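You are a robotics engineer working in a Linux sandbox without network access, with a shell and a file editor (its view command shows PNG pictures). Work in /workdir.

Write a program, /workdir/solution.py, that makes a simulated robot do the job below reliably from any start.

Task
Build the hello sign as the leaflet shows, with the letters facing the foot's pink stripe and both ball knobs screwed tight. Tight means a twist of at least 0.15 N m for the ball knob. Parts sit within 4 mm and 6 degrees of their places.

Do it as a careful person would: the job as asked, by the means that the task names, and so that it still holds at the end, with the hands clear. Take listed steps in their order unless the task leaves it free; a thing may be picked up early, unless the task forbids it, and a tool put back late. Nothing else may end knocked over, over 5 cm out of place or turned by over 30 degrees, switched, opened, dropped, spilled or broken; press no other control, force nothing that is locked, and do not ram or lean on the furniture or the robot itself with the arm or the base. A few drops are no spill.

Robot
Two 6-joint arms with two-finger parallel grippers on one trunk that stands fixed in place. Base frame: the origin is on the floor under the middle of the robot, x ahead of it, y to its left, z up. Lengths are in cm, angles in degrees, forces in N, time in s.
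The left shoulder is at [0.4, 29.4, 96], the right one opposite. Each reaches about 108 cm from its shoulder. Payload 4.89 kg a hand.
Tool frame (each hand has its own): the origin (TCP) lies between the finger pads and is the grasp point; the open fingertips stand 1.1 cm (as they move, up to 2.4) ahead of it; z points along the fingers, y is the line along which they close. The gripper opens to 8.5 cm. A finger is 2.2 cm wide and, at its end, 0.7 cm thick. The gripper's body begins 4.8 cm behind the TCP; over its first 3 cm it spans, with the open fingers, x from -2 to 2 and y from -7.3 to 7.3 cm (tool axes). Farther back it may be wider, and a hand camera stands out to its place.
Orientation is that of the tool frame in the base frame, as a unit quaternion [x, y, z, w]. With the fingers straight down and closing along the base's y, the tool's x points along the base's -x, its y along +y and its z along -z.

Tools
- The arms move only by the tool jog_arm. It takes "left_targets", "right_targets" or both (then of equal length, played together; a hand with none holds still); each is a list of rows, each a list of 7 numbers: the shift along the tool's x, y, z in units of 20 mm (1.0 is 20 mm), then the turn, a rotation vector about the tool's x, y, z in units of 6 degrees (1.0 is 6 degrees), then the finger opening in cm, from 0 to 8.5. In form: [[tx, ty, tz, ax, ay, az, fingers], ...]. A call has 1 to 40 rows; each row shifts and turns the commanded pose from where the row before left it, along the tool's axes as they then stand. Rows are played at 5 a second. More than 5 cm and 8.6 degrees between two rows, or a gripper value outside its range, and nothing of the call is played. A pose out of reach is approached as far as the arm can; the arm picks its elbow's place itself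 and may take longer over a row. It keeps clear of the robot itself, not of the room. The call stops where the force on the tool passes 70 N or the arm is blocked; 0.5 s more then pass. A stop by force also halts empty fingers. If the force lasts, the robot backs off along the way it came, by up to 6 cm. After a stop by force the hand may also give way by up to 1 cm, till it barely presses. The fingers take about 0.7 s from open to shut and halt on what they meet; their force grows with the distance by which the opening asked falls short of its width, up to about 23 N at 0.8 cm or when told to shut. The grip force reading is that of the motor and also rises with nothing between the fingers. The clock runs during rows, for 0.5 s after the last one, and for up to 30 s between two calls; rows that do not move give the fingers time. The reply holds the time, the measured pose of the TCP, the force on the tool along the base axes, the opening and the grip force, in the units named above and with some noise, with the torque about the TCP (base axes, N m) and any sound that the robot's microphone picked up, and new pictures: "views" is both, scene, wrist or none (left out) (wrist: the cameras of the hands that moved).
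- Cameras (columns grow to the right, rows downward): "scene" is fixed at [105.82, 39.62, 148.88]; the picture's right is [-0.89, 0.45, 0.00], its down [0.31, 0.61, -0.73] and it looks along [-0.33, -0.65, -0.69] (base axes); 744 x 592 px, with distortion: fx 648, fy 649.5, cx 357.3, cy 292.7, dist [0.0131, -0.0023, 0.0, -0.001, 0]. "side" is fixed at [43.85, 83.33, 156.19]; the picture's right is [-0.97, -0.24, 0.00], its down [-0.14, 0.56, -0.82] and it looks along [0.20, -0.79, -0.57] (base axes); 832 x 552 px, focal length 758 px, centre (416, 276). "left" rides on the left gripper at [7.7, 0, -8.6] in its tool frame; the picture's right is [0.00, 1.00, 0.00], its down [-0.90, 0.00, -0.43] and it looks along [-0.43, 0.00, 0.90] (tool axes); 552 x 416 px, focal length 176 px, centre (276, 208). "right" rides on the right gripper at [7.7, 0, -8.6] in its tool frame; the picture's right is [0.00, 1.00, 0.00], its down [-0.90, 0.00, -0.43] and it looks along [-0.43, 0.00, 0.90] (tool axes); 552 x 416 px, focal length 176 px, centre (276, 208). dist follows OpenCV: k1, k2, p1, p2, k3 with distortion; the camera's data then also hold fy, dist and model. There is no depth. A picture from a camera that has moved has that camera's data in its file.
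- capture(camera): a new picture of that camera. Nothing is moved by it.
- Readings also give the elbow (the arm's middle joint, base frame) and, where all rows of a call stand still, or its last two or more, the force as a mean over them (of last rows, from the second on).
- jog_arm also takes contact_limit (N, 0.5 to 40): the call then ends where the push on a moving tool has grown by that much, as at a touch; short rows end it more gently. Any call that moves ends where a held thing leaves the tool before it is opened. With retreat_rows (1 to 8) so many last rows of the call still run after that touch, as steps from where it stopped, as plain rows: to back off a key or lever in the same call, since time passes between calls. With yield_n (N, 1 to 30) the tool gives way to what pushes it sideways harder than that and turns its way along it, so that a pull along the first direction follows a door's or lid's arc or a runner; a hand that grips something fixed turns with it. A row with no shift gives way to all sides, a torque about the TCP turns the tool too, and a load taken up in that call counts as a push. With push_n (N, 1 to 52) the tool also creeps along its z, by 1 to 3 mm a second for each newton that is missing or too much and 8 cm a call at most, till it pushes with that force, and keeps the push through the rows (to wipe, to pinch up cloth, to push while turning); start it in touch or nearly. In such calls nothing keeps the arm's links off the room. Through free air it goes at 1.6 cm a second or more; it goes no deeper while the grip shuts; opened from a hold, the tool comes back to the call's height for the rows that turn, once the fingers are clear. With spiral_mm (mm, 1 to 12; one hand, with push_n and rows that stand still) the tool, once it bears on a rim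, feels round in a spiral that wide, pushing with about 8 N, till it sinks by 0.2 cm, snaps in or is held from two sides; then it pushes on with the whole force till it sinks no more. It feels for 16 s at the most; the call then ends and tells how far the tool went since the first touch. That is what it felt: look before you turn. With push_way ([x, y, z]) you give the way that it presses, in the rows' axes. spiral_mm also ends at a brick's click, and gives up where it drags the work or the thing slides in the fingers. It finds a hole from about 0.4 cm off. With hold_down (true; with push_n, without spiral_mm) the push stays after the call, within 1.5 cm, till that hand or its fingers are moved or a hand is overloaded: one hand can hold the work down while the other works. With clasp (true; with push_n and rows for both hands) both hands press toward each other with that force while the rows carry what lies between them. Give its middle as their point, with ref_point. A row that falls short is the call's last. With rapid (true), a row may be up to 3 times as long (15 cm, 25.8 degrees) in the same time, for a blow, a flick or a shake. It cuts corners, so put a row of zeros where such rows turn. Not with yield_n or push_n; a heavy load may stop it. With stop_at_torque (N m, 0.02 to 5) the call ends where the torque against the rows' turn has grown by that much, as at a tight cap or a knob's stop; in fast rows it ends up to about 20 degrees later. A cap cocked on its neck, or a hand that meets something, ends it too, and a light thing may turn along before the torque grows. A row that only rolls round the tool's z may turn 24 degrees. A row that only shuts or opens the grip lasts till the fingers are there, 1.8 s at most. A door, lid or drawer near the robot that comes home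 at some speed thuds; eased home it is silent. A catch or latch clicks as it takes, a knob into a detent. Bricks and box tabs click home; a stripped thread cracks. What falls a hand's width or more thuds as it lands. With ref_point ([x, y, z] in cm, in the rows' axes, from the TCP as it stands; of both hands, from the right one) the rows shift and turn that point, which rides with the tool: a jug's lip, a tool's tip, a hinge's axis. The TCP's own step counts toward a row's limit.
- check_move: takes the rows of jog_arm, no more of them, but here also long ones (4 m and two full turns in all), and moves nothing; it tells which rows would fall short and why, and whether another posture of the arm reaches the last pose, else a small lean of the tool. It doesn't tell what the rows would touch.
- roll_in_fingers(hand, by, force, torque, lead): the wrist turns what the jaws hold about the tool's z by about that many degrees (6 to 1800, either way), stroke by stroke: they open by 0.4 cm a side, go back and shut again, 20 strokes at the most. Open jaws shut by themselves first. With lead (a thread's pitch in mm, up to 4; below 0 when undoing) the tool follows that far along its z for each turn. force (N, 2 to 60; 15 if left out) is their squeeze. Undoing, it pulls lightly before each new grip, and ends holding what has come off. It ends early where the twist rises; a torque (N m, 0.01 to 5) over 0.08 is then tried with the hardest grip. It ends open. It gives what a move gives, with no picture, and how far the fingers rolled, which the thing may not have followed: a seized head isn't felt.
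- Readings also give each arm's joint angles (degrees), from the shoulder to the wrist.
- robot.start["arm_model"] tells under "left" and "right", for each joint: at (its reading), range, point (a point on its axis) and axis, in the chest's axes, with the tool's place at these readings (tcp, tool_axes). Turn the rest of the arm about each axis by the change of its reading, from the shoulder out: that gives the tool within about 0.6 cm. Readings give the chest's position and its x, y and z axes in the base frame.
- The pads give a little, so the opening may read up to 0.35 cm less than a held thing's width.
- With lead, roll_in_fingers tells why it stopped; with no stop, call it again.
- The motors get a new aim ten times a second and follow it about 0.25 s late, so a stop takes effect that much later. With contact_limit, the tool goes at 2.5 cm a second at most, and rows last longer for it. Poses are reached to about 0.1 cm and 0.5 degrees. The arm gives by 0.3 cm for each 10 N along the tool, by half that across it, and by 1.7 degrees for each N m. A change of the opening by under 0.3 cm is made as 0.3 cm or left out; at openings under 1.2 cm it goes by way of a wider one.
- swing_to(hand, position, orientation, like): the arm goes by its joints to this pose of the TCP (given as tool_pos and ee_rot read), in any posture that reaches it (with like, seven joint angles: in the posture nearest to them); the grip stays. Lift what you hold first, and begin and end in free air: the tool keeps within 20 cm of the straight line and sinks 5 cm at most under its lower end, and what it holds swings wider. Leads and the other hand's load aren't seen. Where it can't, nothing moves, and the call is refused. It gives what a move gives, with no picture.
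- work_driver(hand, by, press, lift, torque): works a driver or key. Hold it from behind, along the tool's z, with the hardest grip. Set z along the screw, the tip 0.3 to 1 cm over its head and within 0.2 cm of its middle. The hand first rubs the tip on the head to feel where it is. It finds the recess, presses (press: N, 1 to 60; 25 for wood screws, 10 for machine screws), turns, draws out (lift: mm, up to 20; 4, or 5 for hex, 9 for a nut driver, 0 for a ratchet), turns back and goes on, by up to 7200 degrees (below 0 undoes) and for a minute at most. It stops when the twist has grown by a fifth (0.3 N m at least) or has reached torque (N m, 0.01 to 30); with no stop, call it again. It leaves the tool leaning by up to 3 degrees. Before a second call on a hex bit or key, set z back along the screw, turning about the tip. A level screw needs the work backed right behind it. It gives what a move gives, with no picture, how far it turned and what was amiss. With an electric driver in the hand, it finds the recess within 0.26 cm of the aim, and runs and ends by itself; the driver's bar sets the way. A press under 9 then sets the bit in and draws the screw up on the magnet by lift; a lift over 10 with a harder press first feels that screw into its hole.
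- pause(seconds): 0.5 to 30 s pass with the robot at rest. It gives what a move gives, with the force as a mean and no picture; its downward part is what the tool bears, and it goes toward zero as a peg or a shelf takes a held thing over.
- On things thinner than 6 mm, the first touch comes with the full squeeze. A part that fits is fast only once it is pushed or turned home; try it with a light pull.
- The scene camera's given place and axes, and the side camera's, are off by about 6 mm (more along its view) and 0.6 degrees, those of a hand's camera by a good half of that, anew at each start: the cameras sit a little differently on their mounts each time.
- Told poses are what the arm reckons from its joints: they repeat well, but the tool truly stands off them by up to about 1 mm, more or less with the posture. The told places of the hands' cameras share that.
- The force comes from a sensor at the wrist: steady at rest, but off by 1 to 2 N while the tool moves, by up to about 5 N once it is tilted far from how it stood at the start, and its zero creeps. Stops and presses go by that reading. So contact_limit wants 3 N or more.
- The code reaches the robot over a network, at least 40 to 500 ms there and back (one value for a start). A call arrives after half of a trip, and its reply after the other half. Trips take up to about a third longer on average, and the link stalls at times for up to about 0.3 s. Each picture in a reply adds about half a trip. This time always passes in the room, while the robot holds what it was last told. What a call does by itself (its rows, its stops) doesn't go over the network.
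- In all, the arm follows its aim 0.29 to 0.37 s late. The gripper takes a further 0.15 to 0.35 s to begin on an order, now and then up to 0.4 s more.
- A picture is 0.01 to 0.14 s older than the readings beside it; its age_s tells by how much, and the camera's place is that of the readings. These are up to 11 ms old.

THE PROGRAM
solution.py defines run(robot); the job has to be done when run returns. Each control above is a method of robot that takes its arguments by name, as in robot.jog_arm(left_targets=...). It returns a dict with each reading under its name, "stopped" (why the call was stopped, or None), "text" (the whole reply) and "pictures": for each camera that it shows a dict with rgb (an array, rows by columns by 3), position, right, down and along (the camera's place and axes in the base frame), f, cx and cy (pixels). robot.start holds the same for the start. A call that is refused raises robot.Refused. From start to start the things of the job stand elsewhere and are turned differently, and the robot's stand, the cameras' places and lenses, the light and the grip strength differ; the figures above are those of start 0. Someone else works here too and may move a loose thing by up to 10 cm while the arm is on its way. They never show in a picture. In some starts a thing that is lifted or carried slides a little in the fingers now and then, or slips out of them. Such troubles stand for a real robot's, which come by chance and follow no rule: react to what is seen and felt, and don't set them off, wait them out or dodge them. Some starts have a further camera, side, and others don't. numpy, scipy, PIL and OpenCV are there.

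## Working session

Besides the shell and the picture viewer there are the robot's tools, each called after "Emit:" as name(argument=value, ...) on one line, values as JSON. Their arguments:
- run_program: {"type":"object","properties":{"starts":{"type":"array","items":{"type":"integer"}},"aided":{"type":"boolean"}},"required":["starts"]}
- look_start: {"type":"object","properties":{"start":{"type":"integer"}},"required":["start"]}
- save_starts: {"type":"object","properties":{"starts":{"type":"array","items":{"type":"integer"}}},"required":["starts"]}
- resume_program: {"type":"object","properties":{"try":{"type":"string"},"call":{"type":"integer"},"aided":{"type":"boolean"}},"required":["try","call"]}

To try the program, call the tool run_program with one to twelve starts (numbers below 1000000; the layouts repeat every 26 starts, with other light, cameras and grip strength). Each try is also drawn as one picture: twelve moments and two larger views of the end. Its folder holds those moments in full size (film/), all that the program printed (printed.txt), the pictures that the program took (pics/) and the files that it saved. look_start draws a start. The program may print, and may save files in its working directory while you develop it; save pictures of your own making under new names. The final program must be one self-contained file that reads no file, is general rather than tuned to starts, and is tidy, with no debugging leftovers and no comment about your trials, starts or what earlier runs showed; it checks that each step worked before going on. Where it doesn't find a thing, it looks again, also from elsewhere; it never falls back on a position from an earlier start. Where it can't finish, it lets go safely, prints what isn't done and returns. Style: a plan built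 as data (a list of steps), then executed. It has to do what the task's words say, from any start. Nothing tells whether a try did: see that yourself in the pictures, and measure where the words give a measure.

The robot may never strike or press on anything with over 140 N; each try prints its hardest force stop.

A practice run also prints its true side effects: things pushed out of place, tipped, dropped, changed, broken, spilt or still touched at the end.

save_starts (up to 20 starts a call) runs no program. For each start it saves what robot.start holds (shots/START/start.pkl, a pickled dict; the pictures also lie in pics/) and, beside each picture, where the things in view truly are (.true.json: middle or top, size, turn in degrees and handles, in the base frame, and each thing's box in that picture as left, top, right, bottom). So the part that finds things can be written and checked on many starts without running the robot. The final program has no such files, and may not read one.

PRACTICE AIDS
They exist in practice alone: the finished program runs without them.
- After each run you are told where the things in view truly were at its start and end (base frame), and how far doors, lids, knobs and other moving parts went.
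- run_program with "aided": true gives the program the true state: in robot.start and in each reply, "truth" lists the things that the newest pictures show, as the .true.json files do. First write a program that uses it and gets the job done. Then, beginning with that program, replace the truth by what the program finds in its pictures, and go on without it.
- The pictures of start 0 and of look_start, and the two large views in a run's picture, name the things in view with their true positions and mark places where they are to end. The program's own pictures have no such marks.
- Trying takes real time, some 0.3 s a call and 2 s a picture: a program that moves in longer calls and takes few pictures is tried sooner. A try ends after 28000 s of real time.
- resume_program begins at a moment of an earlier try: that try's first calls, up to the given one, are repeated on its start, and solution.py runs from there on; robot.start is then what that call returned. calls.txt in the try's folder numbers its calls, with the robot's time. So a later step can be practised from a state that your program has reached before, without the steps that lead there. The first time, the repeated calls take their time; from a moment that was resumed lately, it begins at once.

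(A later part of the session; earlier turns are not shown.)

```bash
cd /workdir; cat dev/c_kit.py dev/d_plan.py
```

```text
# ---------------------------------------------------------------- the kit

HUES = {  # how a colour differs from the table's: direction and its spread, least and most strength
    "table": (0, 999, -1, 0.14), "white": (-135, 45, 0.13, 0.75), "pale": (80, 45, 0.1, 0.55), "brown": (35, 30, 0.22, 1.15),
    "gold": (76, 19, 0.36, 9), "orange": (25, 19, 0.62, 9), "pink": (-37, 20, 0.38, 1.8), "red": (-10, 16, 0.75, 9),
    "teal": (-172, 19, 0.65, 9), "blue": (-130, 20, 0.5, 9), "purple": (-78, 21, 0.45, 9), "green": (160, 40, 0.2, 1.3)}
SHADES = {  # how a patch differs from what is round it: weights of its red, green, blue and weakest channel
    "bright": (0.67, 0.67, 0.67, 0), "dark": (-0.67, -0.67, -0.67, 0), "whiter": (0, 0, 0, 1.3),
    "yellower": (0, 1.3, -1.3, 0), "redder": (2, -2, 0, 0)}
COLOURS = [*HUES, *SHADES]


def slab(*span):
    return Boxes.spanning(span).corners()


def rings(place, *levels):
    """Points on circles round an upright line, each given by its height and radius."""
    return np.vstack([place + Z * z + 1.01 * radius * turn(Z, np.arange(0, 360, 22.5))[:, :3, 0] for z, radius in levels])


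class Look:
    """What a thing looks like: convex patches, each of one colour. The first one's is the thing's own."""

    def __init__(self, *patches):
        self.colour = COLOURS.index(patches[0][0])
        self.colours = np.array([COLOURS.index(colour) for colour, _ in patches])
        self.middles = np.array([points.mean(0) for _, points in patches])
        hulls = [ConvexHull(points) for _, points in patches]
        planes = [np.unique(hull.equations.round(5), axis=0) for hull in hulls]
        self.planes, self.firsts = np.vstack(planes), np.cumsum([0, *map(len, planes)])[:-1]
        samples = []
        for number, hull in enumerate(hulls):
            for face, corner in zip(*np.nonzero(hull.neighbors > np.arange(hull.nsimplex)[:, None])):
                normals = hull.equations[[face, hull.neighbors[face, corner]], :3]
                a, b = hull.points[np.delete(hull.simplices[face], corner)]
                count = int(min(np.linalg.norm(b - a) / 0.3, 40)) + 1
                if normals[0] @ normals[1] < 0.9999 and np.linalg.norm(b - a) > 0.06:
                    samples += [(a + (b - a) * (n + 0.5) / count, (b - a) / count, normals, number) for n in range(count)]
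        self.points, self.steps, self.normals, self.patches = map(np.array, zip(*samples))

    def outline(self, eye):
        """The samples that lie on the patches' outlines as seen from a place, and that the thing itself leaves free."""
        front = np.einsum("nki,ni->nk", self.normals, eye - self.points) > 0
        rim = np.flatnonzero(front[:, 0] != front[:, 1])
        slope = (self.points[rim] - eye) @ self.planes[:, :3].T
        share = -(self.planes @ (*eye, 1) + 0.004) / np.where(slope == 0, 1e-9, slope)
        enter = np.maximum.reduceat(np.where(slope < 0, share, -np.inf), self.firsts, 1)
        leave = np.minimum.reduceat(np.where(slope < 0, np.inf, share), self.firsts, 1)
        alike = self.colours[self.patches[rim], None] == self.colours
        return rim[~((enter < leave) & (leave > 0) & (alike | (enter < 1))).any(1)]


@dataclass
class Grasps:
    """Ways to hold a part: the tool's pose in the part's frame, the width held, and how little it is liked."""
    tools: np.ndarray
    widths: np.ndarray
    costs: np.ndarray

    @staticmethod
    def joined(groups):
        return Grasps(*(np.concatenate(column) for column in zip(*map(astuple, groups))))


def pinches(points, across, width, inward, angles, beyond, cost=0.0):
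    """Grasps that close along `across`, come along `inward` turned by each angle, and pass each point by `beyond`."""
    tools, costs = [], []
    for point, angle, side in itertools.product(points, angles, (1, -1)):
        way = turn(across, angle)[:3, :3] @ inward
        depth = beyond(angle) if callable(beyond) else beyond
        tools.append(aimed(point + way * (depth - fingertip(width)), way, side * across))
        costs.append(cost(angle) if callable(cost) else cost)
    return Grasps(np.array(tools), np.full(len(tools), width), np.array(costs, float))


def down_to(floor):
    """For slanted fingers, how far they may pass a point so that their lower corner ends `floor` beyond it."""
    return lambda angle: (floor - 1.1 * abs(np.sin(np.radians(angle)))) / max(np.cos(np.radians(angle)), 0.5)


def by_slant(per_degree, straight=0.0):
    return lambda angle: straight + per_degree * abs(angle)


@dataclass(eq=False)
class Kind:
    """A sort of thing.

    `alike` are the turns that leave it the same, `twins` those that leave its outline the same; `rests` are the ways
    to set it down on the table, and `lies` the ways in which it may be found there. `telltale` is the place that tells
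    the twins apart, and `face` the side from which that is seen best.
    """
    name: str
    boxes: Boxes
    look: Look
    grasps: Grasps = None
    alike: np.ndarray = field(default_factory=lambda: np.eye(4)[None])
    twins: np.ndarray = field(default_factory=lambda: np.eye(4)[None])
    rests: tuple = ()
    lies: tuple = (np.eye(4),)
    telltale: tuple = None
    face: tuple = (0, 0, 0)

    def __post_init__(self):
        self.middle = self.boxes.frames[0, :3, 3]
        self.telltale = self.middle if self.telltale is None else self.telltale
        if self.grasps is not None and np.abs(self.boxes.corners()).max() > 3:    # long enough to meet the hand
            hands = [hand_shape(width + 0.2).at(tool) for tool, width in zip(self.grasps.tools, self.grasps.widths)]
            room = clearance(np.array([hand.frames for hand in hands]), np.array([hand.halves for hand in hands]),
                             self.boxes, 1)
            self.grasps = Grasps(*(column[room > 0.05] for column in astuple(self.grasps)))


SLANTS = (-60, -45, -30, -15, 0, 15, 30, 45, 60)
ANY_TURN = turn(Z, np.arange(0, 360, 15))
HALF_TURN = turn(Z, [0, 180])
FLIPS = np.concatenate([HALF_TURN, turn(X, 180) @ HALF_TURN])
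TABLE_TOP = 74.0

TABLE = Kind("table", Boxes.spanning((0, 70, 0, 200, -5, 0)),
             Look(*[(colour, slab(0, 65, 0, 130, -0.01, 0)) for colour in ("table", "bright")]))

BOARD = turn(Y, 30)
LEAFLET = Kind("leaflet", Boxes.spanning((-0.2, 6, -21.2, 21.2, 0, 30.2)).at(BOARD),
               Look(("white", carry(BOARD, slab(0, 0.05, -21, 21, 0, 29.7)))))

FOOT = Kind(
    "foot", Boxes.spanning((-10, 10, -4, 4, 0, 4)),
    Look(("white", slab(-10, 10, -4, 4, 0, 4)), ("bright", slab(-10, 10, -4, 4, 3.99, 4.01)),
         ("redder", slab(-6, 6, -4.02, -4, 1.65, 2.35)),
         *[("dark", slab(x - 1.03, x + 1.03, -1.23, 1.23, 4.01, 4.02)) for x in (-4, 4)],
         *[("dark", rings((x, y, 0), (4.01, 0.34), (4.02, 0.34))) for x, y in ((-8, 2.1), (-8, -2.1), (8, 0))]),
    Grasps.joined([pinches([(x, 0, 2.6)], Y, 8.0, -Z, SLANTS[1:-1], 0.8, abs(x)) for x in (-1.5, 0, 1.5)]),
    twins=HALF_TURN)

BLOCK_HOLES = (-2.75, 2.75)
BLOCK = Kind(
    "tulip block", Boxes.spanning((-10.8, 10.8, -2.5, 2.5, 0, 3.2)),
    Look(("pale", slab(-10.8, 10.8, -2.5, 2.5, 0, 3.2)), ("bright", slab(-10.8, 10.8, -2.5, 2.5, 3.19, 3.21)),
         *[("dark", rings((x, 0, 0), (3.21, 0.34), (3.22, 0.34))) for x in BLOCK_HOLES]),
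    alike=HALF_TURN)

HOLDER = Kind(
    "tile holder", Boxes.spanning((-11, 11, -4.4, 4.4, 0, 1.0), *[
        (x - 1.0, x + 1.0, y - 0.6, y + 0.6, 1.0, 2.3) for x in np.arange(-2, 3) * 4.6 for y in (-3.8, 3.8)]),
    Look(("pale", slab(-11, 11, -4.4, 4.4, 0, 1.0)), ("bright", slab(-11, 11, -4.4, 4.4, 0.99, 1.01))),
    alike=HALF_TURN)

POST = Kind(
    "post", Boxes.spanning((-1, 1, -1.2, 1.2, 0, 22.5), (-0.6, -0.1, -0.25, 0.25, 22.5, 24.7)),
    Look(("brown", slab(-1, 0.25, -1.2, 1.2, 0, 22.5)),
         *[("brown", slab(0.2, 1, 0.4 * side, 1.2 * side, 0, 22.5)) for side in (-1, 1)],
         ("yellower", rings((-0.35, 0, 0), (22.5, 0.26), (24.6, 0.26)))),
    Grasps.joined(
        [pinches([(0, 0, z)], X, 2.0, side * Y, SLANTS, down_to(0.95), abs(z - 14) / 12)
         for z in (6, 10, 14, 17, 20) for side in (1, -1)]
        + [pinches([(0, 0, z)], Y, 2.4, side * X, SLANTS, down_to(0.75), abs(z - 14) / 12)
           for z in (10, 14, 19) for side in (1, -1)]
        + [pinches([(0, 0, 21.3)], Y, 2.4, -Z, (-30, -15, 0, 15, 30), 0.5)]),
    twins=shift(z=11.25) @ FLIPS @ shift(z=-11.25),
    rests=tuple(shift(z=1.2) @ turn(X, angle) @ shift(z=-12) for angle in (90, -90)),
    lies=(shift(z=1.2) @ turn(X, 90) @ shift(z=-11.25), shift(z=1) @ turn(Y, 90) @ shift(z=-11.25)),
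    telltale=(-0.35, 0, 23), face=(0, 0, 0.4))

TILE_RESTS = (shift(z=1.9), shift(z=0.6) @ turn(X, -90))
TILE_GRASPS = Grasps.joined(
    [pinches([(0, -0.1, 0.6)], Y, 1.4, -Z, SLANTS, by_slant(-0.015, 1.0), by_slant(0.03)),
     pinches([(0, -0.1, -0.6)], Y, 1.4, Z, SLANTS, by_slant(-0.015, 1.0), 1.0),
     pinches([(1.0, -0.1, 0)], Y, 1.4, -X, (-45, -30, 0, 30, 45), 0.7, 1.0),
     pinches([(-1.0, -0.1, 0)], Y, 1.4, X, (-45, -30, 0, 30, 45), 0.7, 1.0),
     pinches([(2.3, -0.1, 1.0)], Y, 1.4, -Z, (38, 48), 0.8, 2.5),
     pinches([(-2.3, -0.1, 1.0)], Y, 1.4, -Z, (-38, -48), 0.8, 2.5),
     pinches([(0, 0, 0)], X, 7.4, Y, SLANTS, down_to(0.45), 1.5),
     pinches([(0, 0, 0)], X, 7.4, -Y, SLANTS, down_to(0.45), 1.5),
     pinches([(0, 0, 0)], X, 7.4, -Z, (-15, 0, 15), 0.3, 1.5),
     pinches([(0, 0, 0)], Z, 3.8, Y, (-45, -30, 0, 30, 45), down_to(0.45), 1.0),
     pinches([(0, 0, 0)], Z, 3.8, -Y, (-45, -30, 0, 30, 45), down_to(0.45), 1.0)])


def tile(letter, colour, strokes, symmetric=False):
    """A letter tile; each stroke of its letter is given by its corners (x, z)."""
    return Kind(
        f"letter {letter}", Boxes.spanning((-2.9, 2.9, -0.8, 0.6, -1.9, 1.9), (-3.7, 3.7, -0.33, 0.33, -1.9, 1.9)),
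        Look((colour, slab(-2.9, 2.9, -0.6, 0.6, -1.9, 1.9)), (colour, slab(-3.7, 3.7, -0.33, 0.33, -1.9, 1.9)),
             *[("whiter", np.array([(x, y, z) for x, z in stroke for y in (-0.8, -0.6)])) for stroke in strokes]),
        TILE_GRASPS, twins=HALF_TURN if symmetric else FLIPS, rests=TILE_RESTS,
        lies=tuple(shift(z=z) @ rest for z in (0, 1) for rest in TILE_RESTS), face=(0, -1, 0))


def bar(x0, x1, z0, z1):
    return list(itertools.product((x0, x1), (z0, z1)))


STEM, BASE = bar(-1.08, -0.46, -1.35, 1.35), bar(-0.5, 1.05, -1.35, -0.74)
TILE_H = tile("H", "pink", [STEM, bar(0.46, 1.08, -1.35, 1.35), bar(-0.5, 0.5, -0.3, 0.3)], symmetric=True)
TILE_E = tile("E", "teal", [STEM, BASE, bar(-0.5, 1.05, 0.74, 1.35), bar(-0.5, 0.75, -0.3, 0.3)])
TILE_L = tile("L", "blue", [STEM, BASE])
TILE_O = tile("O", "orange", [[turn(Z, angle + end)[:2, 0] * size for end in (-24, 24)
                               for size in ((0.66, 0.8), (1.3, 1.44))] for angle in range(0, 360, 45)], symmetric=True)

RAIL = Kind(
    "rail", Boxes.spanning((-6, 6, -1.3, 1.3, -0.6, 0.6)),
    Look(("brown", slab(-6, 6, -1.3, 1.3, -0.6, 0.6)), ("dark", slab(-0.62, 0.62, -0.5, 0.5, 0.6, 0.61)),
         *[("dark", rings((x, 0, 0), (0.6, 0.35), (0.61, 0.35))) for x in (-4.35, 4.35)]),
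    Grasps.joined([pinches([(x, 0, 0)], Y, 2.6, -Z, SLANTS[1:-1], down_to(0.4), by_slant(0.02, abs(x) / 3))
                   for x in (-4.5, -2.5, 0, 2.5, 4.5)]),
    alike=HALF_TURN, rests=(shift(z=0.6),), lies=(shift(z=0.6), shift(z=1.3) @ turn(X, 90)))

KNOB_RESTS = (shift(z=1.35) @ turn(Y, -75), shift(z=1.9))
KNOB_UP = KNOB_RESTS[0][2, :3]
KNOB = Kind(
    "knob", Boxes.spanning((-1, 1, -1, 1, -1, 1), (-0.7, 0.7, -0.7, 0.7, -1.9, 0)),
    Look(("gold", rings(0, *[(1.35 * np.sin(a), 1.35 * np.cos(a)) for a in np.radians(np.arange(-60, 81, 20))])),
         ("gold", rings(0, (-1.9, 0.9), (-0.9, 0.9)))),
    Grasps.joined([pinches([(0, 0, 0)], Y, 2.7, -Z, np.arange(0, 76, 12.5), 0.6)]
                  + [pinches([(0, 0, 0)], unit(Y + skew * Z), 2.7, unit(skew * Y - Z), (50, 75), 0.6, 0.8)
                     for skew in (-0.2, 0.2)]
                  + [pinches([-0.3 * np.sign(across[2]) * across], across, 3.3, -KNOB_UP, (-57, -47, -35, 0, 35, 47, 57), 0.5, 30)
                     for across in turn(KNOB_UP, [30, 54, 78, 102, 126, 150])[:, :3, 1]]),
    alike=ANY_TURN, twins=turn(KNOB_UP, np.arange(0, 360, 30)), rests=KNOB_RESTS, lies=KNOB_RESTS)

LOBE = np.vstack([carry(shift(0.8, 0, 3.5) @ turn(X, 90), rings(0, (-0.6, 1), (0.6, 1))), slab(0, 0.2, -0.6, 0.6, 1.3, 2)])
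FLAT_HEART = shift(z=0.7) @ turn(X, 90) @ shift(z=-3)
HEART = Kind(
    "heart", Boxes.spanning((-1.8, 1.8, -0.6, 0.6, 1.1, 4.5), (-0.6, 0.6, -0.5, 0.5, 0, 1.1)),
    Look(("red", LOBE), ("red", LOBE * (-1, 1, 1)), ("red", slab(-1.1, 1.1, -0.8, 0.8, 1.1, 1.3))),
    Grasps.joined([pinches([(0, 0, 3.2)], Y, 1.2, -Z, np.arange(-60, 61, 7.5), 0.7, by_slant(0.02)),
                   pinches([(0, 0, 3.4)], X, 3.6, -Z, np.arange(-60, 61, 7.5), 0.7, 1.0)]),
    alike=HALF_TURN, rests=(FLAT_HEART,), lies=(shift(z=2.1), FLAT_HEART))


def tulip(name, colour, length):
    head = length - 1.2
    lying = shift(z=1.2) @ turn(Y, 90 - np.degrees(0.9 / head)) @ shift(z=-head)
    return Kind(
        f"{name} tulip", Boxes.spanning((-1.2, 1.2, -1.2, 1.2, head - 1.2, length), (-0.3, 0.3, -0.3, 0.3, 0, head)),
        Look((colour, rings(Z * length, (-3.1, 0.35), (-2.35, 0.95), (-1.3, 1.05), (0, 0.85))),
             ("green", rings(0, (0, 0.3), (length - 3.1, 0.3)))),
        Grasps.joined([pinches([(0, 0, head - 3.9)], Y, 0.6, -Z, (-75, -60, -45, 45, 60, 75), 0.8),
                       pinches([(0, 0, head)], Y, 2.4, -Z, SLANTS, 0.8, 1.5),
                       pinches([(0, 0, head)], Y, 2.4, -Z, (45, 60), 0.2, 2.0)]),
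        alike=ANY_TURN, rests=(lying,), lies=(shift(z=0.6), lying))


TULIPS = RED_TULIP, PURPLE_TULIP, YELLOW_TULIP = (
    tulip("red", "red", 15.4), tulip("purple", "purple", 12.9), tulip("yellow", "gold", 10.4))
TILES = (TILE_H, TILE_E, TILE_L, TILE_O)
PARTS = (POST, *TILES, RAIL, KNOB, HEART, *TULIPS)


# ---------------------------------------------------------------- planning

PLAY = 1.2          # the fingers open this much wider than what they take
RUN_IN = 4.5        # length of the straight way in to a grasp and out of it
ROOMY = 1.5         # clearance that is kept in free travel
REGRASP = 6.0       # cost of setting a part down and taking it anew


@dataclass
class Stance:
    """A pose in which a part stands by itself, and how far it has to rise from there to be well free.

    `host` is the thing that it is plugged into, if any, and `slant` how far the hand may lean there.
    """
    pose: np.ndarray
    rise: float = 1.0
    cost: float = 0.0
    host: object = None
    slant: float = 80.0


class Planner:
    def __init__(self, linkage):
        self.linkage = linkage
        self.random = np.random.default_rng(1)

    def slack(self, joints, gap, obstacles, load=None, enough=ROOMY):
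        """How much room each posture leaves round the arm, the hand and what it holds, up to `enough`."""
        if len(joints) > 2000:
            return np.concatenate([self.slack(some, gap, obstacles, load, enough) for some in np.array_split(joints, 8)])
        links = self.linkage.links(joints)
        tools, balls = links[-1], self.linkage.balls(links)
        hand = hand_shape(round(float(gap), 1)).grown(HAND_MARGINS)
        boxes = hand if load is None else Boxes.joined([hand, load])
        room = clearance(tools[:, None] @ boxes.frames, boxes.halves, obstacles, enough)
        room = np.minimum(room, (obstacles.distances(balls).min(-1) - ARM_RADII).min(-1) - 0.5)
        own = boxes.distances(carry(inverse(tools), balls[:, FOREARM_BALLS])).min(-1)
        return np.minimum(room, (own - ARM_RADII[FOREARM_BALLS]).min(-1) - 0.5)

    def strain(self, joints):
        """How awkward postures are: stretched out, or near a wrist's limit."""
        return (np.maximum(30 - joints[..., 2], 0) / 15 + np.maximum(np.abs(joints[..., 4] - 90) - 45, 0) / 25
                + np.maximum(np.abs(joints[..., 5]) - 150, 0) / 20)

    def rate(self, tools, widths, openings, rise, obstacles):
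        """The cost of having the hand at each pose: it comes in open, shuts and rises. Infinite where it cannot."""
        stops = np.array([tools, tools @ shift(z=-RUN_IN / 2), tools @ shift(z=-RUN_IN), shift(z=rise) @ tools])
        joints, reached = self.linkage.solve(stops)
        fine = reached.all(0) & (np.abs(joints - joints[0]).max((0, 2)) < 70)
        room = np.where(fine, ROOMY, -1.0)
        for stop, gaps in ((0, openings), (2, openings), (1, openings), (0, widths), (3, widths)):
            for gap in np.unique(gaps[room > 0]):
                some = np.flatnonzero((gaps == gap) & (room > 0))
                room[some] = np.minimum(room[some], self.slack(joints[stop, some], gap, obstacles, enough=1.0))
        slant = np.degrees(np.arccos(np.clip(-tools[:, 2, 2], -1, 1)))
        cost = self.strain(joints[0]) + (slant / 55) ** 2 + 1.5 * (1 - room) ** 2
        return np.where(room > 0, cost, np.inf)

    def path(self, start, goal, gap, obstacles, load=None, allowed=None):
        """Postures that lead from one to another clear of everything, or None. `allowed` vets the tool's poses."""
        ends = np.array([start, goal])
        for roomy, growth, rounds in ((3.0, 0.12, 16), (1.6, 0.05, 30), (0.8, 0.01, 80)):
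            spare = np.minimum(self.slack(ends, gap, obstacles, load, roomy), roomy) - 0.1

            def free(joints):
                away = np.linalg.norm((joints[:, None] - ends) * JOINT_SWEEP, axis=-1)
                needed = np.minimum((spare + growth * away).min(1), roomy - 0.1)
                fine = self.slack(joints, gap, obstacles, load, roomy) >= needed
                return fine if allowed is None else fine & allowed(self.linkage.tool(joints))

            way = self.connect(ends, free, rounds)
            if way is not None:
                return self.shortened(way, free)
        return None

    @staticmethod
    def advance(starts, goals, free, stride=1.0):
        """The share of each straight way that is free."""
        counts = (np.linalg.norm((goals - starts) * JOINT_SWEEP, axis=-1) / stride).astype(int) + 1
        done, going = np.zeros(len(starts), int), np.arange(len(starts))
        while len(going):
            steps = np.minimum(done[going, None] + np.arange(1, max(64 // len(going), 6) + 1), counts[going, None])
            joints = starts[going, None] + (steps / counts[going, None])[..., None] * (goals - starts)[going, None]
            fine = np.logical_and.accumulate(free(joints.reshape(-1, 6)).reshape(steps.shape), 1)
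            done[going] = np.maximum(done[going], (steps * fine).max(1))
            going = going[fine[:, -1] & (done[going] < counts[going])]
        return done / counts

    def connect(self, ends, free, rounds):
        """Grows a tree of free ways from each end till the two meet."""
        nodes, parents, sides = ends, np.array([-1, -1]), np.array([0, 1])

        def grow(side, targets):
            nonlocal nodes, parents, sides
            own = np.flatnonzero(sides == side)
            near = own[np.linalg.norm((nodes[own] - targets[:, None]) * JOINT_SWEEP, axis=-1).argmin(1)]
            share = self.advance(nodes[near], targets, free)
            kept = np.flatnonzero(share > 0)
            reached = nodes[near] + share[:, None] * (targets - nodes[near])
            nodes, parents = np.vstack([nodes, reached[kept]]), np.r_[parents, near[kept]]
            sides = np.r_[sides, np.full(len(kept), side)]
            return len(nodes) - len(kept) + np.arange(len(kept)), kept, share[kept]

        def lineage(node):
            return [] if node < 0 else [nodes[node], *lineage(parents[node])]

        fresh = np.array([1])
        for number in range(rounds):
            side = number % 2
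            if len(fresh):
                added, kept, share = grow(side, nodes[fresh])
                if (share == 1).any():
                    ways = [np.array(lineage(a)[:0:-1] + lineage(b))
                            for a, b in zip(added[share == 1], fresh[kept[share == 1]])]
                    way = min(ways, key=lambda w: np.linalg.norm(np.diff(w, axis=0) * JOINT_SWEEP, axis=-1).sum())
                    return way[::-1] if side else way
            fresh = grow(side, self.detours(nodes[sides == side], nodes[sides != side]))[0]
        return None

    def detours(self, near, far, count=20):
        """Random postures round and above some others, some of them part of the way to further ones."""
        near, far = self.random.choice(near, count), self.random.choice(far, count)
        tools = self.linkage.tool(near + np.clip(self.random.uniform(-1, 0.7, (count, 1)), 0, 1) * (far - near))
        spread = self.random.uniform(3, 16, (count, 1))
        step = spread * (self.random.uniform(0, 1, (count, 1)) * Z + self.random.normal(0, 0.4, (count, 3))
                         - self.random.uniform(0, 0.5, (count, 1)) * tools[:, :3, 2])
        sway = Rotation.from_rotvec(spread / 70 * self.random.normal(0, 1, (count, 3))).as_matrix()
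        joints, reached = self.linkage.solve(pose(step) @ tools @ pose(axes=sway))
        return np.vstack([joints[reached], far[:1]])

    def shortened(self, way, free):
        """Cuts the corners of a way where that is free."""
        for _ in range(2 if len(way) > 2 else 0):
            dense = np.vstack([np.linspace(a, b, 3, endpoint=False) for a, b in zip(way, way[1:])] + [way[-1:]])[::-1]
            kept = [0]
            while kept[-1] < len(dense) - 1:
                later = dense[kept[-1] + 1:]
                share = self.advance(np.broadcast_to(dense[kept[-1]], later.shape), later, free)
                kept.append(kept[-1] + 1 + np.flatnonzero(share == 1).max(initial=0))
            way = dense[kept]
        return way

    def prices(self, kind, stances, obstacles, wanted=True, askew=False, grasps=None):
        """For each stance and grasp: the least cost, the part's pose with it, and how much wider the fingers open."""
        grasps = grasps or kind.grasps
        poses = np.array([stance.pose for stance in stances])[:, None, None] @ kind.alike[:, None]
        wider = np.zeros((len(kind.alike), len(grasps.widths)))
        if askew:
            poses, wider = yielding(kind, poses[0], obstacles)
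        tools = poses @ grasps.tools
        worth = wanted & (-tools[..., 2, 2] > np.cos(np.radians(stances[0].slant))) & (grasps.widths + wider <= 8)
        stance, like, grasp = np.nonzero(worth)
        rises, costs = np.array([(s.rise, s.cost) for s in stances])[stance].T
        widths, extra = grasps.widths[grasp], wider[like, grasp]
        table = np.full(worth.shape, np.inf)
        table[worth] = (self.rate(tools[worth], widths, np.minimum(widths + PLAY + extra, WIDEST), rises, obstacles)
                        + costs + 4 * np.sqrt(extra))
        best = table.argmin(1)
        chosen = np.take_along_axis(tools, best[:, None, :, None, None], 1)[:, 0]
        return table.min(1), chosen @ inverse(grasps.tools), np.take_along_axis(wider, best, 0)

    def moves(self, kind, start, goals, stopovers, now, then=None):
        """Next moves that lead a part to one of its goals among the obstacles of `now`, the best first.

        `stopovers` gives the stances where it may be set down on the way. With `then`, the part only goes to a
        stopover for now, and the last move is to be made among those obstacles.
        """
        placing, place_poses, _ = self.prices(kind, goals, then or now)
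        placing = placing + kind.grasps.costs
        finish, moves = placing.min(0), []
        if not np.isfinite(finish).any():
            return []
        if then is None:
            taking, take_poses, _ = self.prices(kind, [start], now, np.isfinite(finish))
            moves = [Move(taking[0, g] + finish[g], g, take_poses[0, g], 0.0, goals[k], place_poses[k, g], True)
                     for g, k in enumerate(placing.argmin(0)) if np.isfinite(taking[0, g] + finish[g])]
        if kind.rests and min((move.cost for move in moves), default=np.inf) > REGRASP:
            moves += self.moves_by_way_of(kind, start, stopovers(), finish, now, then)
        return sorted(moves, key=lambda move: move.cost)

    def moves_by_way_of(self, kind, start, stances, finish, now, then):
        if not stances:
            return []
        taking, take_poses, wider = (column[0] for column in self.prices(kind, [start], now, askew=True))
        if not np.isfinite(taking).any():
            return []
        carrying = 0.3 * kind.grasps.costs
        wanted = (taking + carrying < (taking + carrying).min() + 8) | np.isfinite(finish)
        setting, set_poses, _ = self.prices(kind, stances, now, wanted)
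        last = setting if then is None else self.prices(kind, stances, then, np.isfinite(finish))[0]
        onward = (last + finish).min(1)
        at_once = np.array([then is None or stance.host is None for stance in stances])
        if not np.isfinite(taking + setting + onward[:, None])[at_once].any():
            setting, set_poses, _ = self.prices(kind, stances, now, np.isfinite(taking) | (carrying < 2))
            for _ in range(2):
                via = (setting + carrying + REGRASP + onward[:, None]).min(0)
                onward = np.minimum(onward, (setting + via).min(1))
        onward[~at_once] = np.inf
        total = taking + carrying + setting + REGRASP + onward[:, None]
        return [Move(total[k, g], g, take_poses[g], wider[g], stances[k], set_poses[k, g], False)
                for k, g in zip(*np.unravel_index(np.argsort(total, axis=None)[:40], total.shape))
                if np.isfinite(total[k, g])]


@dataclass
class Move:
    """Taking a part with one grasp and setting it somewhere."""
    cost: float
    grasp: int
    source: np.ndarray
    wider: float
    stance: Stance
    target: np.ndarray
    last: bool


def yielding(kind, likes, obstacles):
    """The poses that a part takes on when fingers shut on it askew, and how much wider they open for that.

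    Both are given for each way and each grasp. A lying post rolls between the fingers, and flat sides turn to the pads.
    """
    widths = kind.grasps.widths
    poses, wider = [np.broadcast_to(like, kind.grasps.tools.shape) for like in likes], [0 * widths] * len(likes)
    for like in likes if kind in (RAIL, *TILES) else ():
        tools = like @ kind.grasps.tools
        pivots = (tools @ shift(z=fingertip(widths) - 0.6))[:, :3, 3]
        for angle in (-50, -40, -30, -15, 15, 30, 40, 50):
            poses.append(pose(pivots) @ turn(Z, angle) @ pose(-pivots) @ like)
            room = clearance((shift(z=0.3) @ poses[-1])[:, None] @ kind.boxes.frames, kind.boxes.halves, obstacles, 1)
            span = (widths + 2.2 * np.sin(np.radians(abs(angle)))) / np.cos(np.radians(angle))
            wider.append(np.where((room > 0.25) & (np.abs(tools[:, 2, 1]) < 0.1), (span - widths).round(1), WIDEST))
    for angle in (-24, -16, -8, 8, 16, 24) if kind is POST else ():
        rolled = likes[0, 0] @ turn(Z, angle)
        upward = max((side * rolled[:3, axis] for axis in (0, 1) for side in (1, -1)), key=lambda way: way[2])
        poses.append(np.broadcast_to(pose(upward * abs(angle) / 26) @ rolled, poses[0].shape))
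        wider.append(0 * widths + round(abs(angle) / 50, 1))
    return np.array(poses)[None], np.array(wider)
```

```bash
cd /workdir; cat dev/f_see.py
```

```text
# ---------------------------------------------------------------- seeing

HUE_TABLE = np.array(list(HUES.values()), np.float32)
SHADE_TABLE = np.array(list(SHADES.values()), np.float32)
BRIGHT = COLOURS.index("bright")
ON_TABLE = (2, 2, 0.002, 0.02, 0.02, 15)      # how far a pose may be off: three shifts, three turns
ANY_WAY = (2, 2, 1, 8, 8, 15)
PLAIN = 14.0                                  # by this much one way of lying has to lead all others


@dataclass(eq=False)
class Thing:
    kind: Kind
    pose: np.ndarray = None
    sure: bool = False      # it is plain how it lies
    seated: bool = False    # it has been built in

    @property
    def boxes(self):
        return self.kind.boxes.at(self.pose)

    @property
    def middle(self):
        return carry(self.pose, [self.kind.middle])[0]


@dataclass(eq=False)
class Camera:
    """How far a camera may be off its told pose, and how far it was found to be."""
    spread: tuple
    error: np.ndarray = field(default_factory=lambda: np.zeros(6))


def tone(rgb):
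    """Pixel values on a scale on which a change of light is a shift."""
    return np.log((rgb + 10) / (295 - rgb))


def hue(rgb):
    return -np.diff(tone(rgb), axis=-1)


class View:
    """A picture, its camera's geometry, and the robot's parts that stood in it."""

    def __init__(self, picture, camera, robot_boxes):
        self.camera = camera
        self.robot_boxes = robot_boxes.only(robot_boxes.distances(np.array(picture["position"])) > 0.5)
        self.rgb = cv2.GaussianBlur(picture["rgb"].astype(np.float32), (0, 0), 0.5)
        axes = np.stack([picture[name] for name in ("right", "down", "along")], 1)
        self.told = pose(picture["position"], Rotation.from_matrix(axes).as_matrix())
        self.focal = np.array([picture["f"], picture.get("fy", picture["f"])])
        self.centre = np.array([picture["cx"], picture["cy"]]) - 0.5
        self.distortion = picture.get("dist", np.zeros(5))
        self.table_hue = np.array([0.4, 0.46], np.float32)

    @property
    def frame(self):
        return twisted(self.told, self.camera.error)

    def project(self, points):
        """Pixel places and depths of points, and which of them fall into the picture."""
        local = carry(inverse(self.frame), points)
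        depth = local[..., 2]
        x, y = np.moveaxis(local[..., :2] / np.maximum(depth, 1e-3)[..., None], -1, 0)
        k1, k2, p1, p2, k3 = self.distortion
        r = x * x + y * y
        gain = 1 + r * (k1 + r * (k2 + r * k3))
        pixels = self.centre + self.focal * np.stack([x * gain + 2 * p1 * x * y + p2 * (r + 2 * x * x),
                                                      y * gain + 2 * p2 * x * y + p1 * (r + 2 * y * y)], -1)
        inside = (pixels > 3).all(-1) & (pixels < np.array(self.rgb.shape[1::-1]) - 4).all(-1) & (r < 6) & (depth > 2)
        return pixels, depth, inside

    def shows(self, points, blinds):
        """Which points are in the picture with neither the robot nor one of the blinds before them."""
        shown = self.project(points)[2]
        shown[shown] = ~Boxes.joined([self.robot_boxes, blinds]).hide(self.frame[:3, 3], points[shown])
        return shown

    def colours(self, pixels):
        """The picture's colours at a table of pixel places."""
        return cv2.remap(self.rgb, pixels.astype(np.float32), None, cv2.INTER_LINEAR, borderMode=cv2.BORDER_REPLICATE)

    def balance(self, points, blinds):
        """Takes the table's hue from points of its top."""
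        pixels = self.project(points[self.shows(points, blinds)])[0]
        if len(pixels) > 30:
            rgb = self.colours(pixels[None])[0]
            hues, usable = hue(rgb), (rgb[:, 0] > 45) & (rgb[:, 0] < 250)
            for width in (0.25, 0.12, 0.08, 0.08):
                weights = usable * np.exp(-((hues - self.table_hue) ** 2).sum(1) / (2 * width ** 2))
                self.table_hue = np.float32((weights @ hues + self.table_hue) / (weights.sum() + 1))

    def evidence(self, rgb, colours):
        """How much a table of pixels speaks for the colour given for each of its rows."""
        colours = np.broadcast_to(colours, rgb.shape[:1])[:, None]
        direction, spread, least, most = np.moveaxis(HUE_TABLE[np.minimum(colours, len(HUES) - 1)], -1, 0)
        a, b = np.moveaxis(hue(rgb) - self.table_hue, -1, 0)
        strength, off = np.hypot(a, b), (np.degrees(np.arctan2(b, a)) - direction + 180) % 360 - 180
        own = (np.clip(0.5 + (strength - least) / np.abs(least) * 1.4, 0, 1) * np.clip(0.5 + 2 * (1 - strength / most), 0, 1)
               * np.clip((rgb.max(-1) - 12) / 16, 0, 1) / (1 + np.square(np.square(off / spread))))
        channels = tone(np.dstack([rgb, rgb.min(-1)]))
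        return np.where(colours < len(HUES), own, (channels * SHADE_TABLE[np.maximum(colours - len(HUES), 0)]).sum(-1))


class Outline:
    """Samples along what a view should show of a thing's outlines."""

    def __init__(self, thing, view, blinds):
        look, frame = thing.kind.look, view.frame
        eye = carry(inverse(thing.pose), frame[None, :3, 3])[0]
        rim = look.outline(eye)
        rim = rim[view.shows(carry(thing.pose, look.points[rim]), blinds)]
        patches, rays = look.patches[rim], look.points[rim] - eye
        across = np.cross(rays, look.steps[rim])
        inward = np.einsum("ni,ni->n", look.middles[patches] - eye, unit(across))
        outward = unit(across) * -np.sign(inward)[:, None] @ thing.pose[:3, :3].T
        flat = outward @ frame[:3, :2]
        self.view, self.colours, self.patches = view, look.colours[patches], patches
        self.points = carry(thing.pose, look.points[rim])
        self.pixels, depths, _ = view.project(self.points)
        self.normals = unit(flat)
        self.gains = outward * (view.focal[0] / depths / np.linalg.norm(flat, axis=1))[:, None]
        lengths = np.linalg.norm(across, axis=1) * view.focal[0] / depths / np.linalg.norm(rays, axis=1)
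        self.halves = np.abs(inward) * np.linalg.norm(self.gains, axis=1)
        self.weights = np.minimum(lengths / 3, 1) * np.clip(self.halves - 0.6, 0, 1)

    def profiles(self, offsets):
        rgb = self.view.colours(self.pixels[:, None] + offsets[..., None] * self.normals[:, None])
        return rgb, self.view.evidence(rgb, self.colours)

    def matches(self):
        """How well each sample parts its patch's colour from another one, from -1 to 1."""
        if not len(self.points):
            return np.zeros(0)
        depths = np.clip(self.halves, 1, np.maximum(2, 0.25 * np.linalg.norm(self.gains, axis=1)))
        evidence = self.profiles(depths[:, None] * (-1, 1))[1]
        return np.clip(evidence[:, 0] - evidence[:, 1], -1, 1)

    def edges(self, reach):
        """How far out from each sample its edge lies in the picture (pixels), and how plain that edge is."""
        stride = max(0.5, reach / 8)
        offsets = stride * np.arange(-int(reach / stride) - 4, int(reach / stride) + 5)
        rgb, evidence = self.profiles(offsets)
        slope = np.linalg.norm(rgb[:, 2:] - rgb[:, :-2], axis=-1)
        spans = np.lib.stride_tricks.sliding_window_view(evidence, 3, 1).mean(-1)
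        step = np.clip(spans[:, :-6] - spans[:, 6:], 0, 1)
        before, slope, after, offsets = slope[:, 2:-4], slope[:, 3:-3], slope[:, 4:-2], offsets[4:-4]
        contrast = slope / (slope + 0.08 * rgb[:, 4:-4].mean(-1) + 4)
        plain = step * contrast * ((slope >= before) & (slope > after))
        best = np.arange(len(plain)), (plain / (1 + (offsets / reach) ** 2)).argmax(1)
        bend = np.maximum(2 * slope[best] - before[best] - after[best], 1e-6)
        return offsets[best[1]] + stride * np.clip((after[best] - before[best]) / bend / 2, -0.5, 0.5), plain[best]


def in_radians(spread):
    return np.r_[spread[:3], np.radians(spread[3:])]


def fit(things, views, blinds, spread, reaches=(6, 4, 2.5, 2), axes=None, cameras=()):
    """Moves things, and corrects cameras, till the outlines lie on the views' edges.

    `blinds` gives what may hide a thing. `spread` tells how far each may be off, along `axes` (a pose) if given, else
    along the base's axes at its middle.
    """
    anchors = [pose(thing.middle) if axes is None else axes for thing in things]
    held = [inverse(anchor) @ thing.pose for anchor, thing in zip(anchors, things)]
    state = np.array([np.zeros(6)] * len(things) + [camera.error for camera in cameras])
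    stiffness = np.concatenate([in_radians(spread)] * len(things) + [in_radians(c.spread) for c in cameras]) ** -2.0

    def moments(frame, outline):
        gains = outline.gains @ frame[:3, :3]
        return np.hstack([gains, np.cross(carry(inverse(frame), outline.points), gains)])

    for reach in reaches:
        rows, offsets, weights = [np.zeros((0, state.size))], [[]], [[]]
        for number, thing in enumerate(things):
            before = blinds(thing)
            for outline in (Outline(thing, view, before) for view in views):
                if len(outline.points):
                    slopes = np.zeros((len(outline.points), *state.shape))
                    slopes[:, number] = moments(anchors[number] @ pose(state[number, :3]), outline)
                    if outline.view.camera in cameras:
                        slopes[:, len(things) + cameras.index(outline.view.camera)] = -moments(outline.view.frame, outline)
                    offset, plain = outline.edges(reach)
                    rows.append(slopes.reshape(len(slopes), -1))
                    offsets.append(offset)
                    weights.append(plain * outline.weights)
        rows, offsets, weights = map(np.concatenate, (rows, offsets, weights))
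        step = np.zeros(state.size)
        for width in reach * np.array([1, 0.5, 0.3, 0.25]):
            trusted = rows.T * weights / (1 + ((offsets - rows @ step) / width) ** 2) ** 2
            step = np.linalg.solve(trusted @ rows + np.diag(stiffness), trusted @ offsets - stiffness * state.ravel())
        state += step.reshape(state.shape)
        for thing, anchor, hold, twist in zip(things, anchors, held, state):
            thing.pose = twisted(anchor, twist) @ hold
        for camera, error in zip(cameras, state[len(things):]):
            camera.error = error.copy()


def agreement(thing, views, blinds):
    """Per patch, how much of a thing's outlines the views should show, and how much of that they bear out."""
    totals = np.zeros((2, len(thing.kind.look.colours)))
    for view in views:
        outline = Outline(thing, view, blinds)
        np.add.at(totals[0], outline.patches, outline.weights)
        np.add.at(totals[1], outline.patches, outline.weights * outline.matches())
    return totals


# ---------------------------------------------------------------- finding things

def sample(views, points, colour, blinds):
    """For each view, the evidence for a colour at a table of points; NaN where it does not show them."""
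    return np.array([np.where(view.shows(points, blinds), view.evidence(view.colours(view.project(points)[0]), colour),
                              np.nan) for view in views])


def rises(light, least, most):
    """Summed over the views, by how much each row of their samples is brighter just after it than just before."""
    light = np.pad(light, ((0, 0), (2, 2), (0, 0)), constant_values=np.nan)
    rise = np.minimum(light[:, 3:-1], light[:, 4:]) - np.maximum(light[:, :-4], light[:, 1:-3])
    return np.nan_to_num(np.clip(rise, 0, most) - least).sum(0)


def find_table(views):
    """The table's near right corner. Its top is brighter than what lies beyond its front edge and its end."""
    span = np.arange(-130.0, 131)
    light = sample(views, grid(span, span, TABLE_TOP), BRIGHT, NOTHING).astype(np.float32)
    out, along = np.arange(25.0, 90), np.arange(-110.0, 110)
    lines = []
    for angle in range(-70, 71):
        cells = np.float32(carry(turn(Z, angle), grid(out, along))[..., 1::-1] - span[0])
        turned = np.array([cv2.remap(one, cells, None, cv2.INTER_NEAREST, borderValue=np.nan) for one in light])
        runs = np.cumsum(rises(turned, 0.5, 1.5)[:, ::-1], 1)
        gains = (runs - np.minimum.accumulate(runs, 1))[:, ::-1]
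        row = gains.max(1).argmax()
        lines.append((gains.max(), angle, out[row], gains[row]))
    _, angle, front, gains = max(lines)
    edge = shift(z=TABLE_TOP) @ turn(Z, angle) @ shift(x=front)
    for view in views:
        view.balance(carry(edge, grid(np.arange(2.0, 36), along[gains.argmax()] + np.arange(5.0, 70))), NOTHING)
    return Thing(TABLE, to_table_end(edge, along, views, 0.4 * gains))


def to_table_end(edge, ends, views, bonus=0.0):
    """Slides a pose along the table's front edge to where the table ends."""
    points = carry(edge, grid(np.arange(1.0, 45), ends).swapaxes(0, 1))
    rise = sum(rises(sample(views, points, colour, NOTHING), 0.03, 0.5) for colour in (BRIGHT, TABLE.look.colour))
    return edge @ shift(y=ends[(rise.sum(1) + bonus).argmax()])


def guesses(kind, views, table, blinds, area, count=3, cell=0.5):
    """Poses in which a kind of thing best covers its colour, as the views agree on it; the likeliest first."""
    xs, ys = np.arange(*area[:2], cell), np.arange(*area[2:], cell)
    span = cell * np.arange(-1, 1.001, 1 / int(np.abs(kind.boxes.corners()).max() / cell + 5))
    span *= len(span) // 2
    found = []
    for lie in kind.lies:
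        middle = Thing(kind, lie).middle
        evidence = sample(views, carry(table, grid(xs, ys, middle[2])), kind.look.colour, blinds)
        level = np.float32(np.nansum(evidence, 0) / (np.isfinite(evidence).sum(0) + 0.7))
        turned = turn(Z, np.arange(0, 360 if kind in TULIPS else 180, 6))
        turned = turned @ shift(-middle[0], -middle[1]) @ lie
        scores = []
        for frame in turned:
            away = kind.boxes.at(frame).distances(grid(span, span, middle[2])).min(-1)
            inside, ring = away < 0.05, (away > 0.4) & (away < 1.4)
            kernel = np.float32(inside / inside.sum() - 0.7 * ring / ring.sum())
            scores.append(cv2.filter2D(level, -1, kernel, borderType=cv2.BORDER_CONSTANT))
        best, which = np.max(scores, 0), np.argmax(scores, 0)
        for _ in range(count):
            i, j = np.unravel_index(best.argmax(), best.shape)
            found.append((best[i, j], table @ shift(xs[i], ys[j]) @ turned[which[i, j]]))
            best[np.hypot(xs[:, None] - xs[i], ys - ys[j]) < 3] = -1
    found.sort(key=lambda pair: -pair[0])
    return [frame for score, frame in found if score > max(0.55 * found[0][0], 0.08)]


def merit(thing, views, blinds):
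    expected, borne = agreement(thing, views, blinds).sum(1)
    return borne - 0.35 * expected


def likeness(thing, views, blinds):
    """How much of a thing's outlines the views should show, and which share of that they bear out."""
    expected, borne = agreement(thing, views, blinds).sum(1)
    return expected, borne / (expected + 1)


def find_leaflet(views, table):
    """The leaflet on its stand, at the back of the table's end."""
    tries = [Thing(LEAFLET, table @ shift(x, 27)) for x in (36, 39, 42, 45)]
    for leaflet in tries:
        fit([leaflet], views, lambda _: NOTHING, (5, 0.1, 0.002, 0.02, 0.02, 8), (16, 10, 6, 4))
        ys = np.arange(-36.0, 36.1, 0.5)
        board = np.insert(grid(ys, np.arange(0.5, 20))[..., :2], 0, 0, -1)
        white = sample(views, carry(leaflet.pose @ BOARD, board), LEAFLET.look.colour, NOTHING)
        white = np.nansum(white, (0, 2)) / (np.isfinite(white).sum((0, 2)) + 1)
        window = np.r_[[-1] * 4, [1] * 4, [0.05] * 77, [1] * 4, [-1] * 4]
        leaflet.pose = leaflet.pose @ shift(y=ys[np.convolve(white, window, "valid").argmax() + len(window) // 2])
        fit([leaflet], views, lambda _: NOTHING, ON_TABLE, (8, 5, 3))
    return max(tries, key=lambda leaflet: merit(leaflet, views, NOTHING))


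def sharpest(views, thing, blinds, count=6):
    """The views that show most of a thing."""
    return sorted(views, key=lambda view: -Outline(thing, view, blinds).weights.sum())[:count]


def differ(kind, a, b):
    return min(apart(a @ like, b)[1] for like in kind.alike) > 45


def ways(thing, views, blinds):
    """The thing in each turn that has the same outline, with its merit; the likeliest first."""
    twins = [Thing(thing.kind, thing.pose @ twin) for twin in thing.kind.twins]
    on_its_head = [thing.kind in TILES and twin.pose[2, 2] < -0.5 for twin in twins]
    merits = [merit(twin, views, blinds) - 1.5 * PLAIN * odd for twin, odd in zip(twins, on_its_head)]
    return sorted(zip(merits, twins), key=lambda pair: -pair[0])


def overlaps(thing, others):
    """Whether much of a thing would be inside of others."""
    body = thing.boxes.only([0])
    return (others.distances(body.grown(-0.4 * body.halves).corners()).min(1, initial=1) < 0.05).mean() > 0.2


def find(kind, views, table, blinds, hints=(), area=(-3, 60, -3, 83)):
    """The thing of a kind that the views bear out best, or None; and by how much its turn leads any other."""
    def fitted(frame, spread, reaches):
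        thing = Thing(kind, frame)
        fit([thing], near, lambda _: blinds, spread, reaches)
        return ways(thing, near, blinds)

    frames, found = [*hints, *guesses(kind, views, table, blinds, area)], []
    while frames:
        spot = Thing(kind, frames[0])
        here = [np.linalg.norm((Thing(kind, frame).middle - spot.middle)[:2]) < 2.5 for frame in frames]
        near, ranked = sharpest(views, spot, blinds), []
        for frame in itertools.compress(frames, here):
            ranked += fitted(fitted(frame, ON_TABLE, (8, 5, 3))[0][1].pose, ON_TABLE, (3, 2))
        frames = [frame for frame, taken in zip(frames, here) if not taken]
        best, thing = max(ranked, key=lambda pair: pair[0])
        if len(kind.lies) > 1:
            leaning = fitted(thing.pose, ANY_WAY, (8, 5, 4, 3, 2))
            if leaning[0][0] > best + 0.25 * abs(best) + 0.12 * likeness(thing, near, blinds)[0]:
                ranked, (best, thing) = leaning, leaning[0]
        lead = best - max((score for score, other in ranked if differ(kind, thing.pose, other.pose)), default=0)
        found.append((0 if overlaps(thing, blinds) else likeness(thing, views, blinds)[1], thing, lead))
        if found[-1][0] > 0.7:
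            break
    share, thing, lead = max(found, key=lambda entry: entry[0], default=(0, None, 0))
    return (thing, lead) if share > 0.25 else (None, 0)
```

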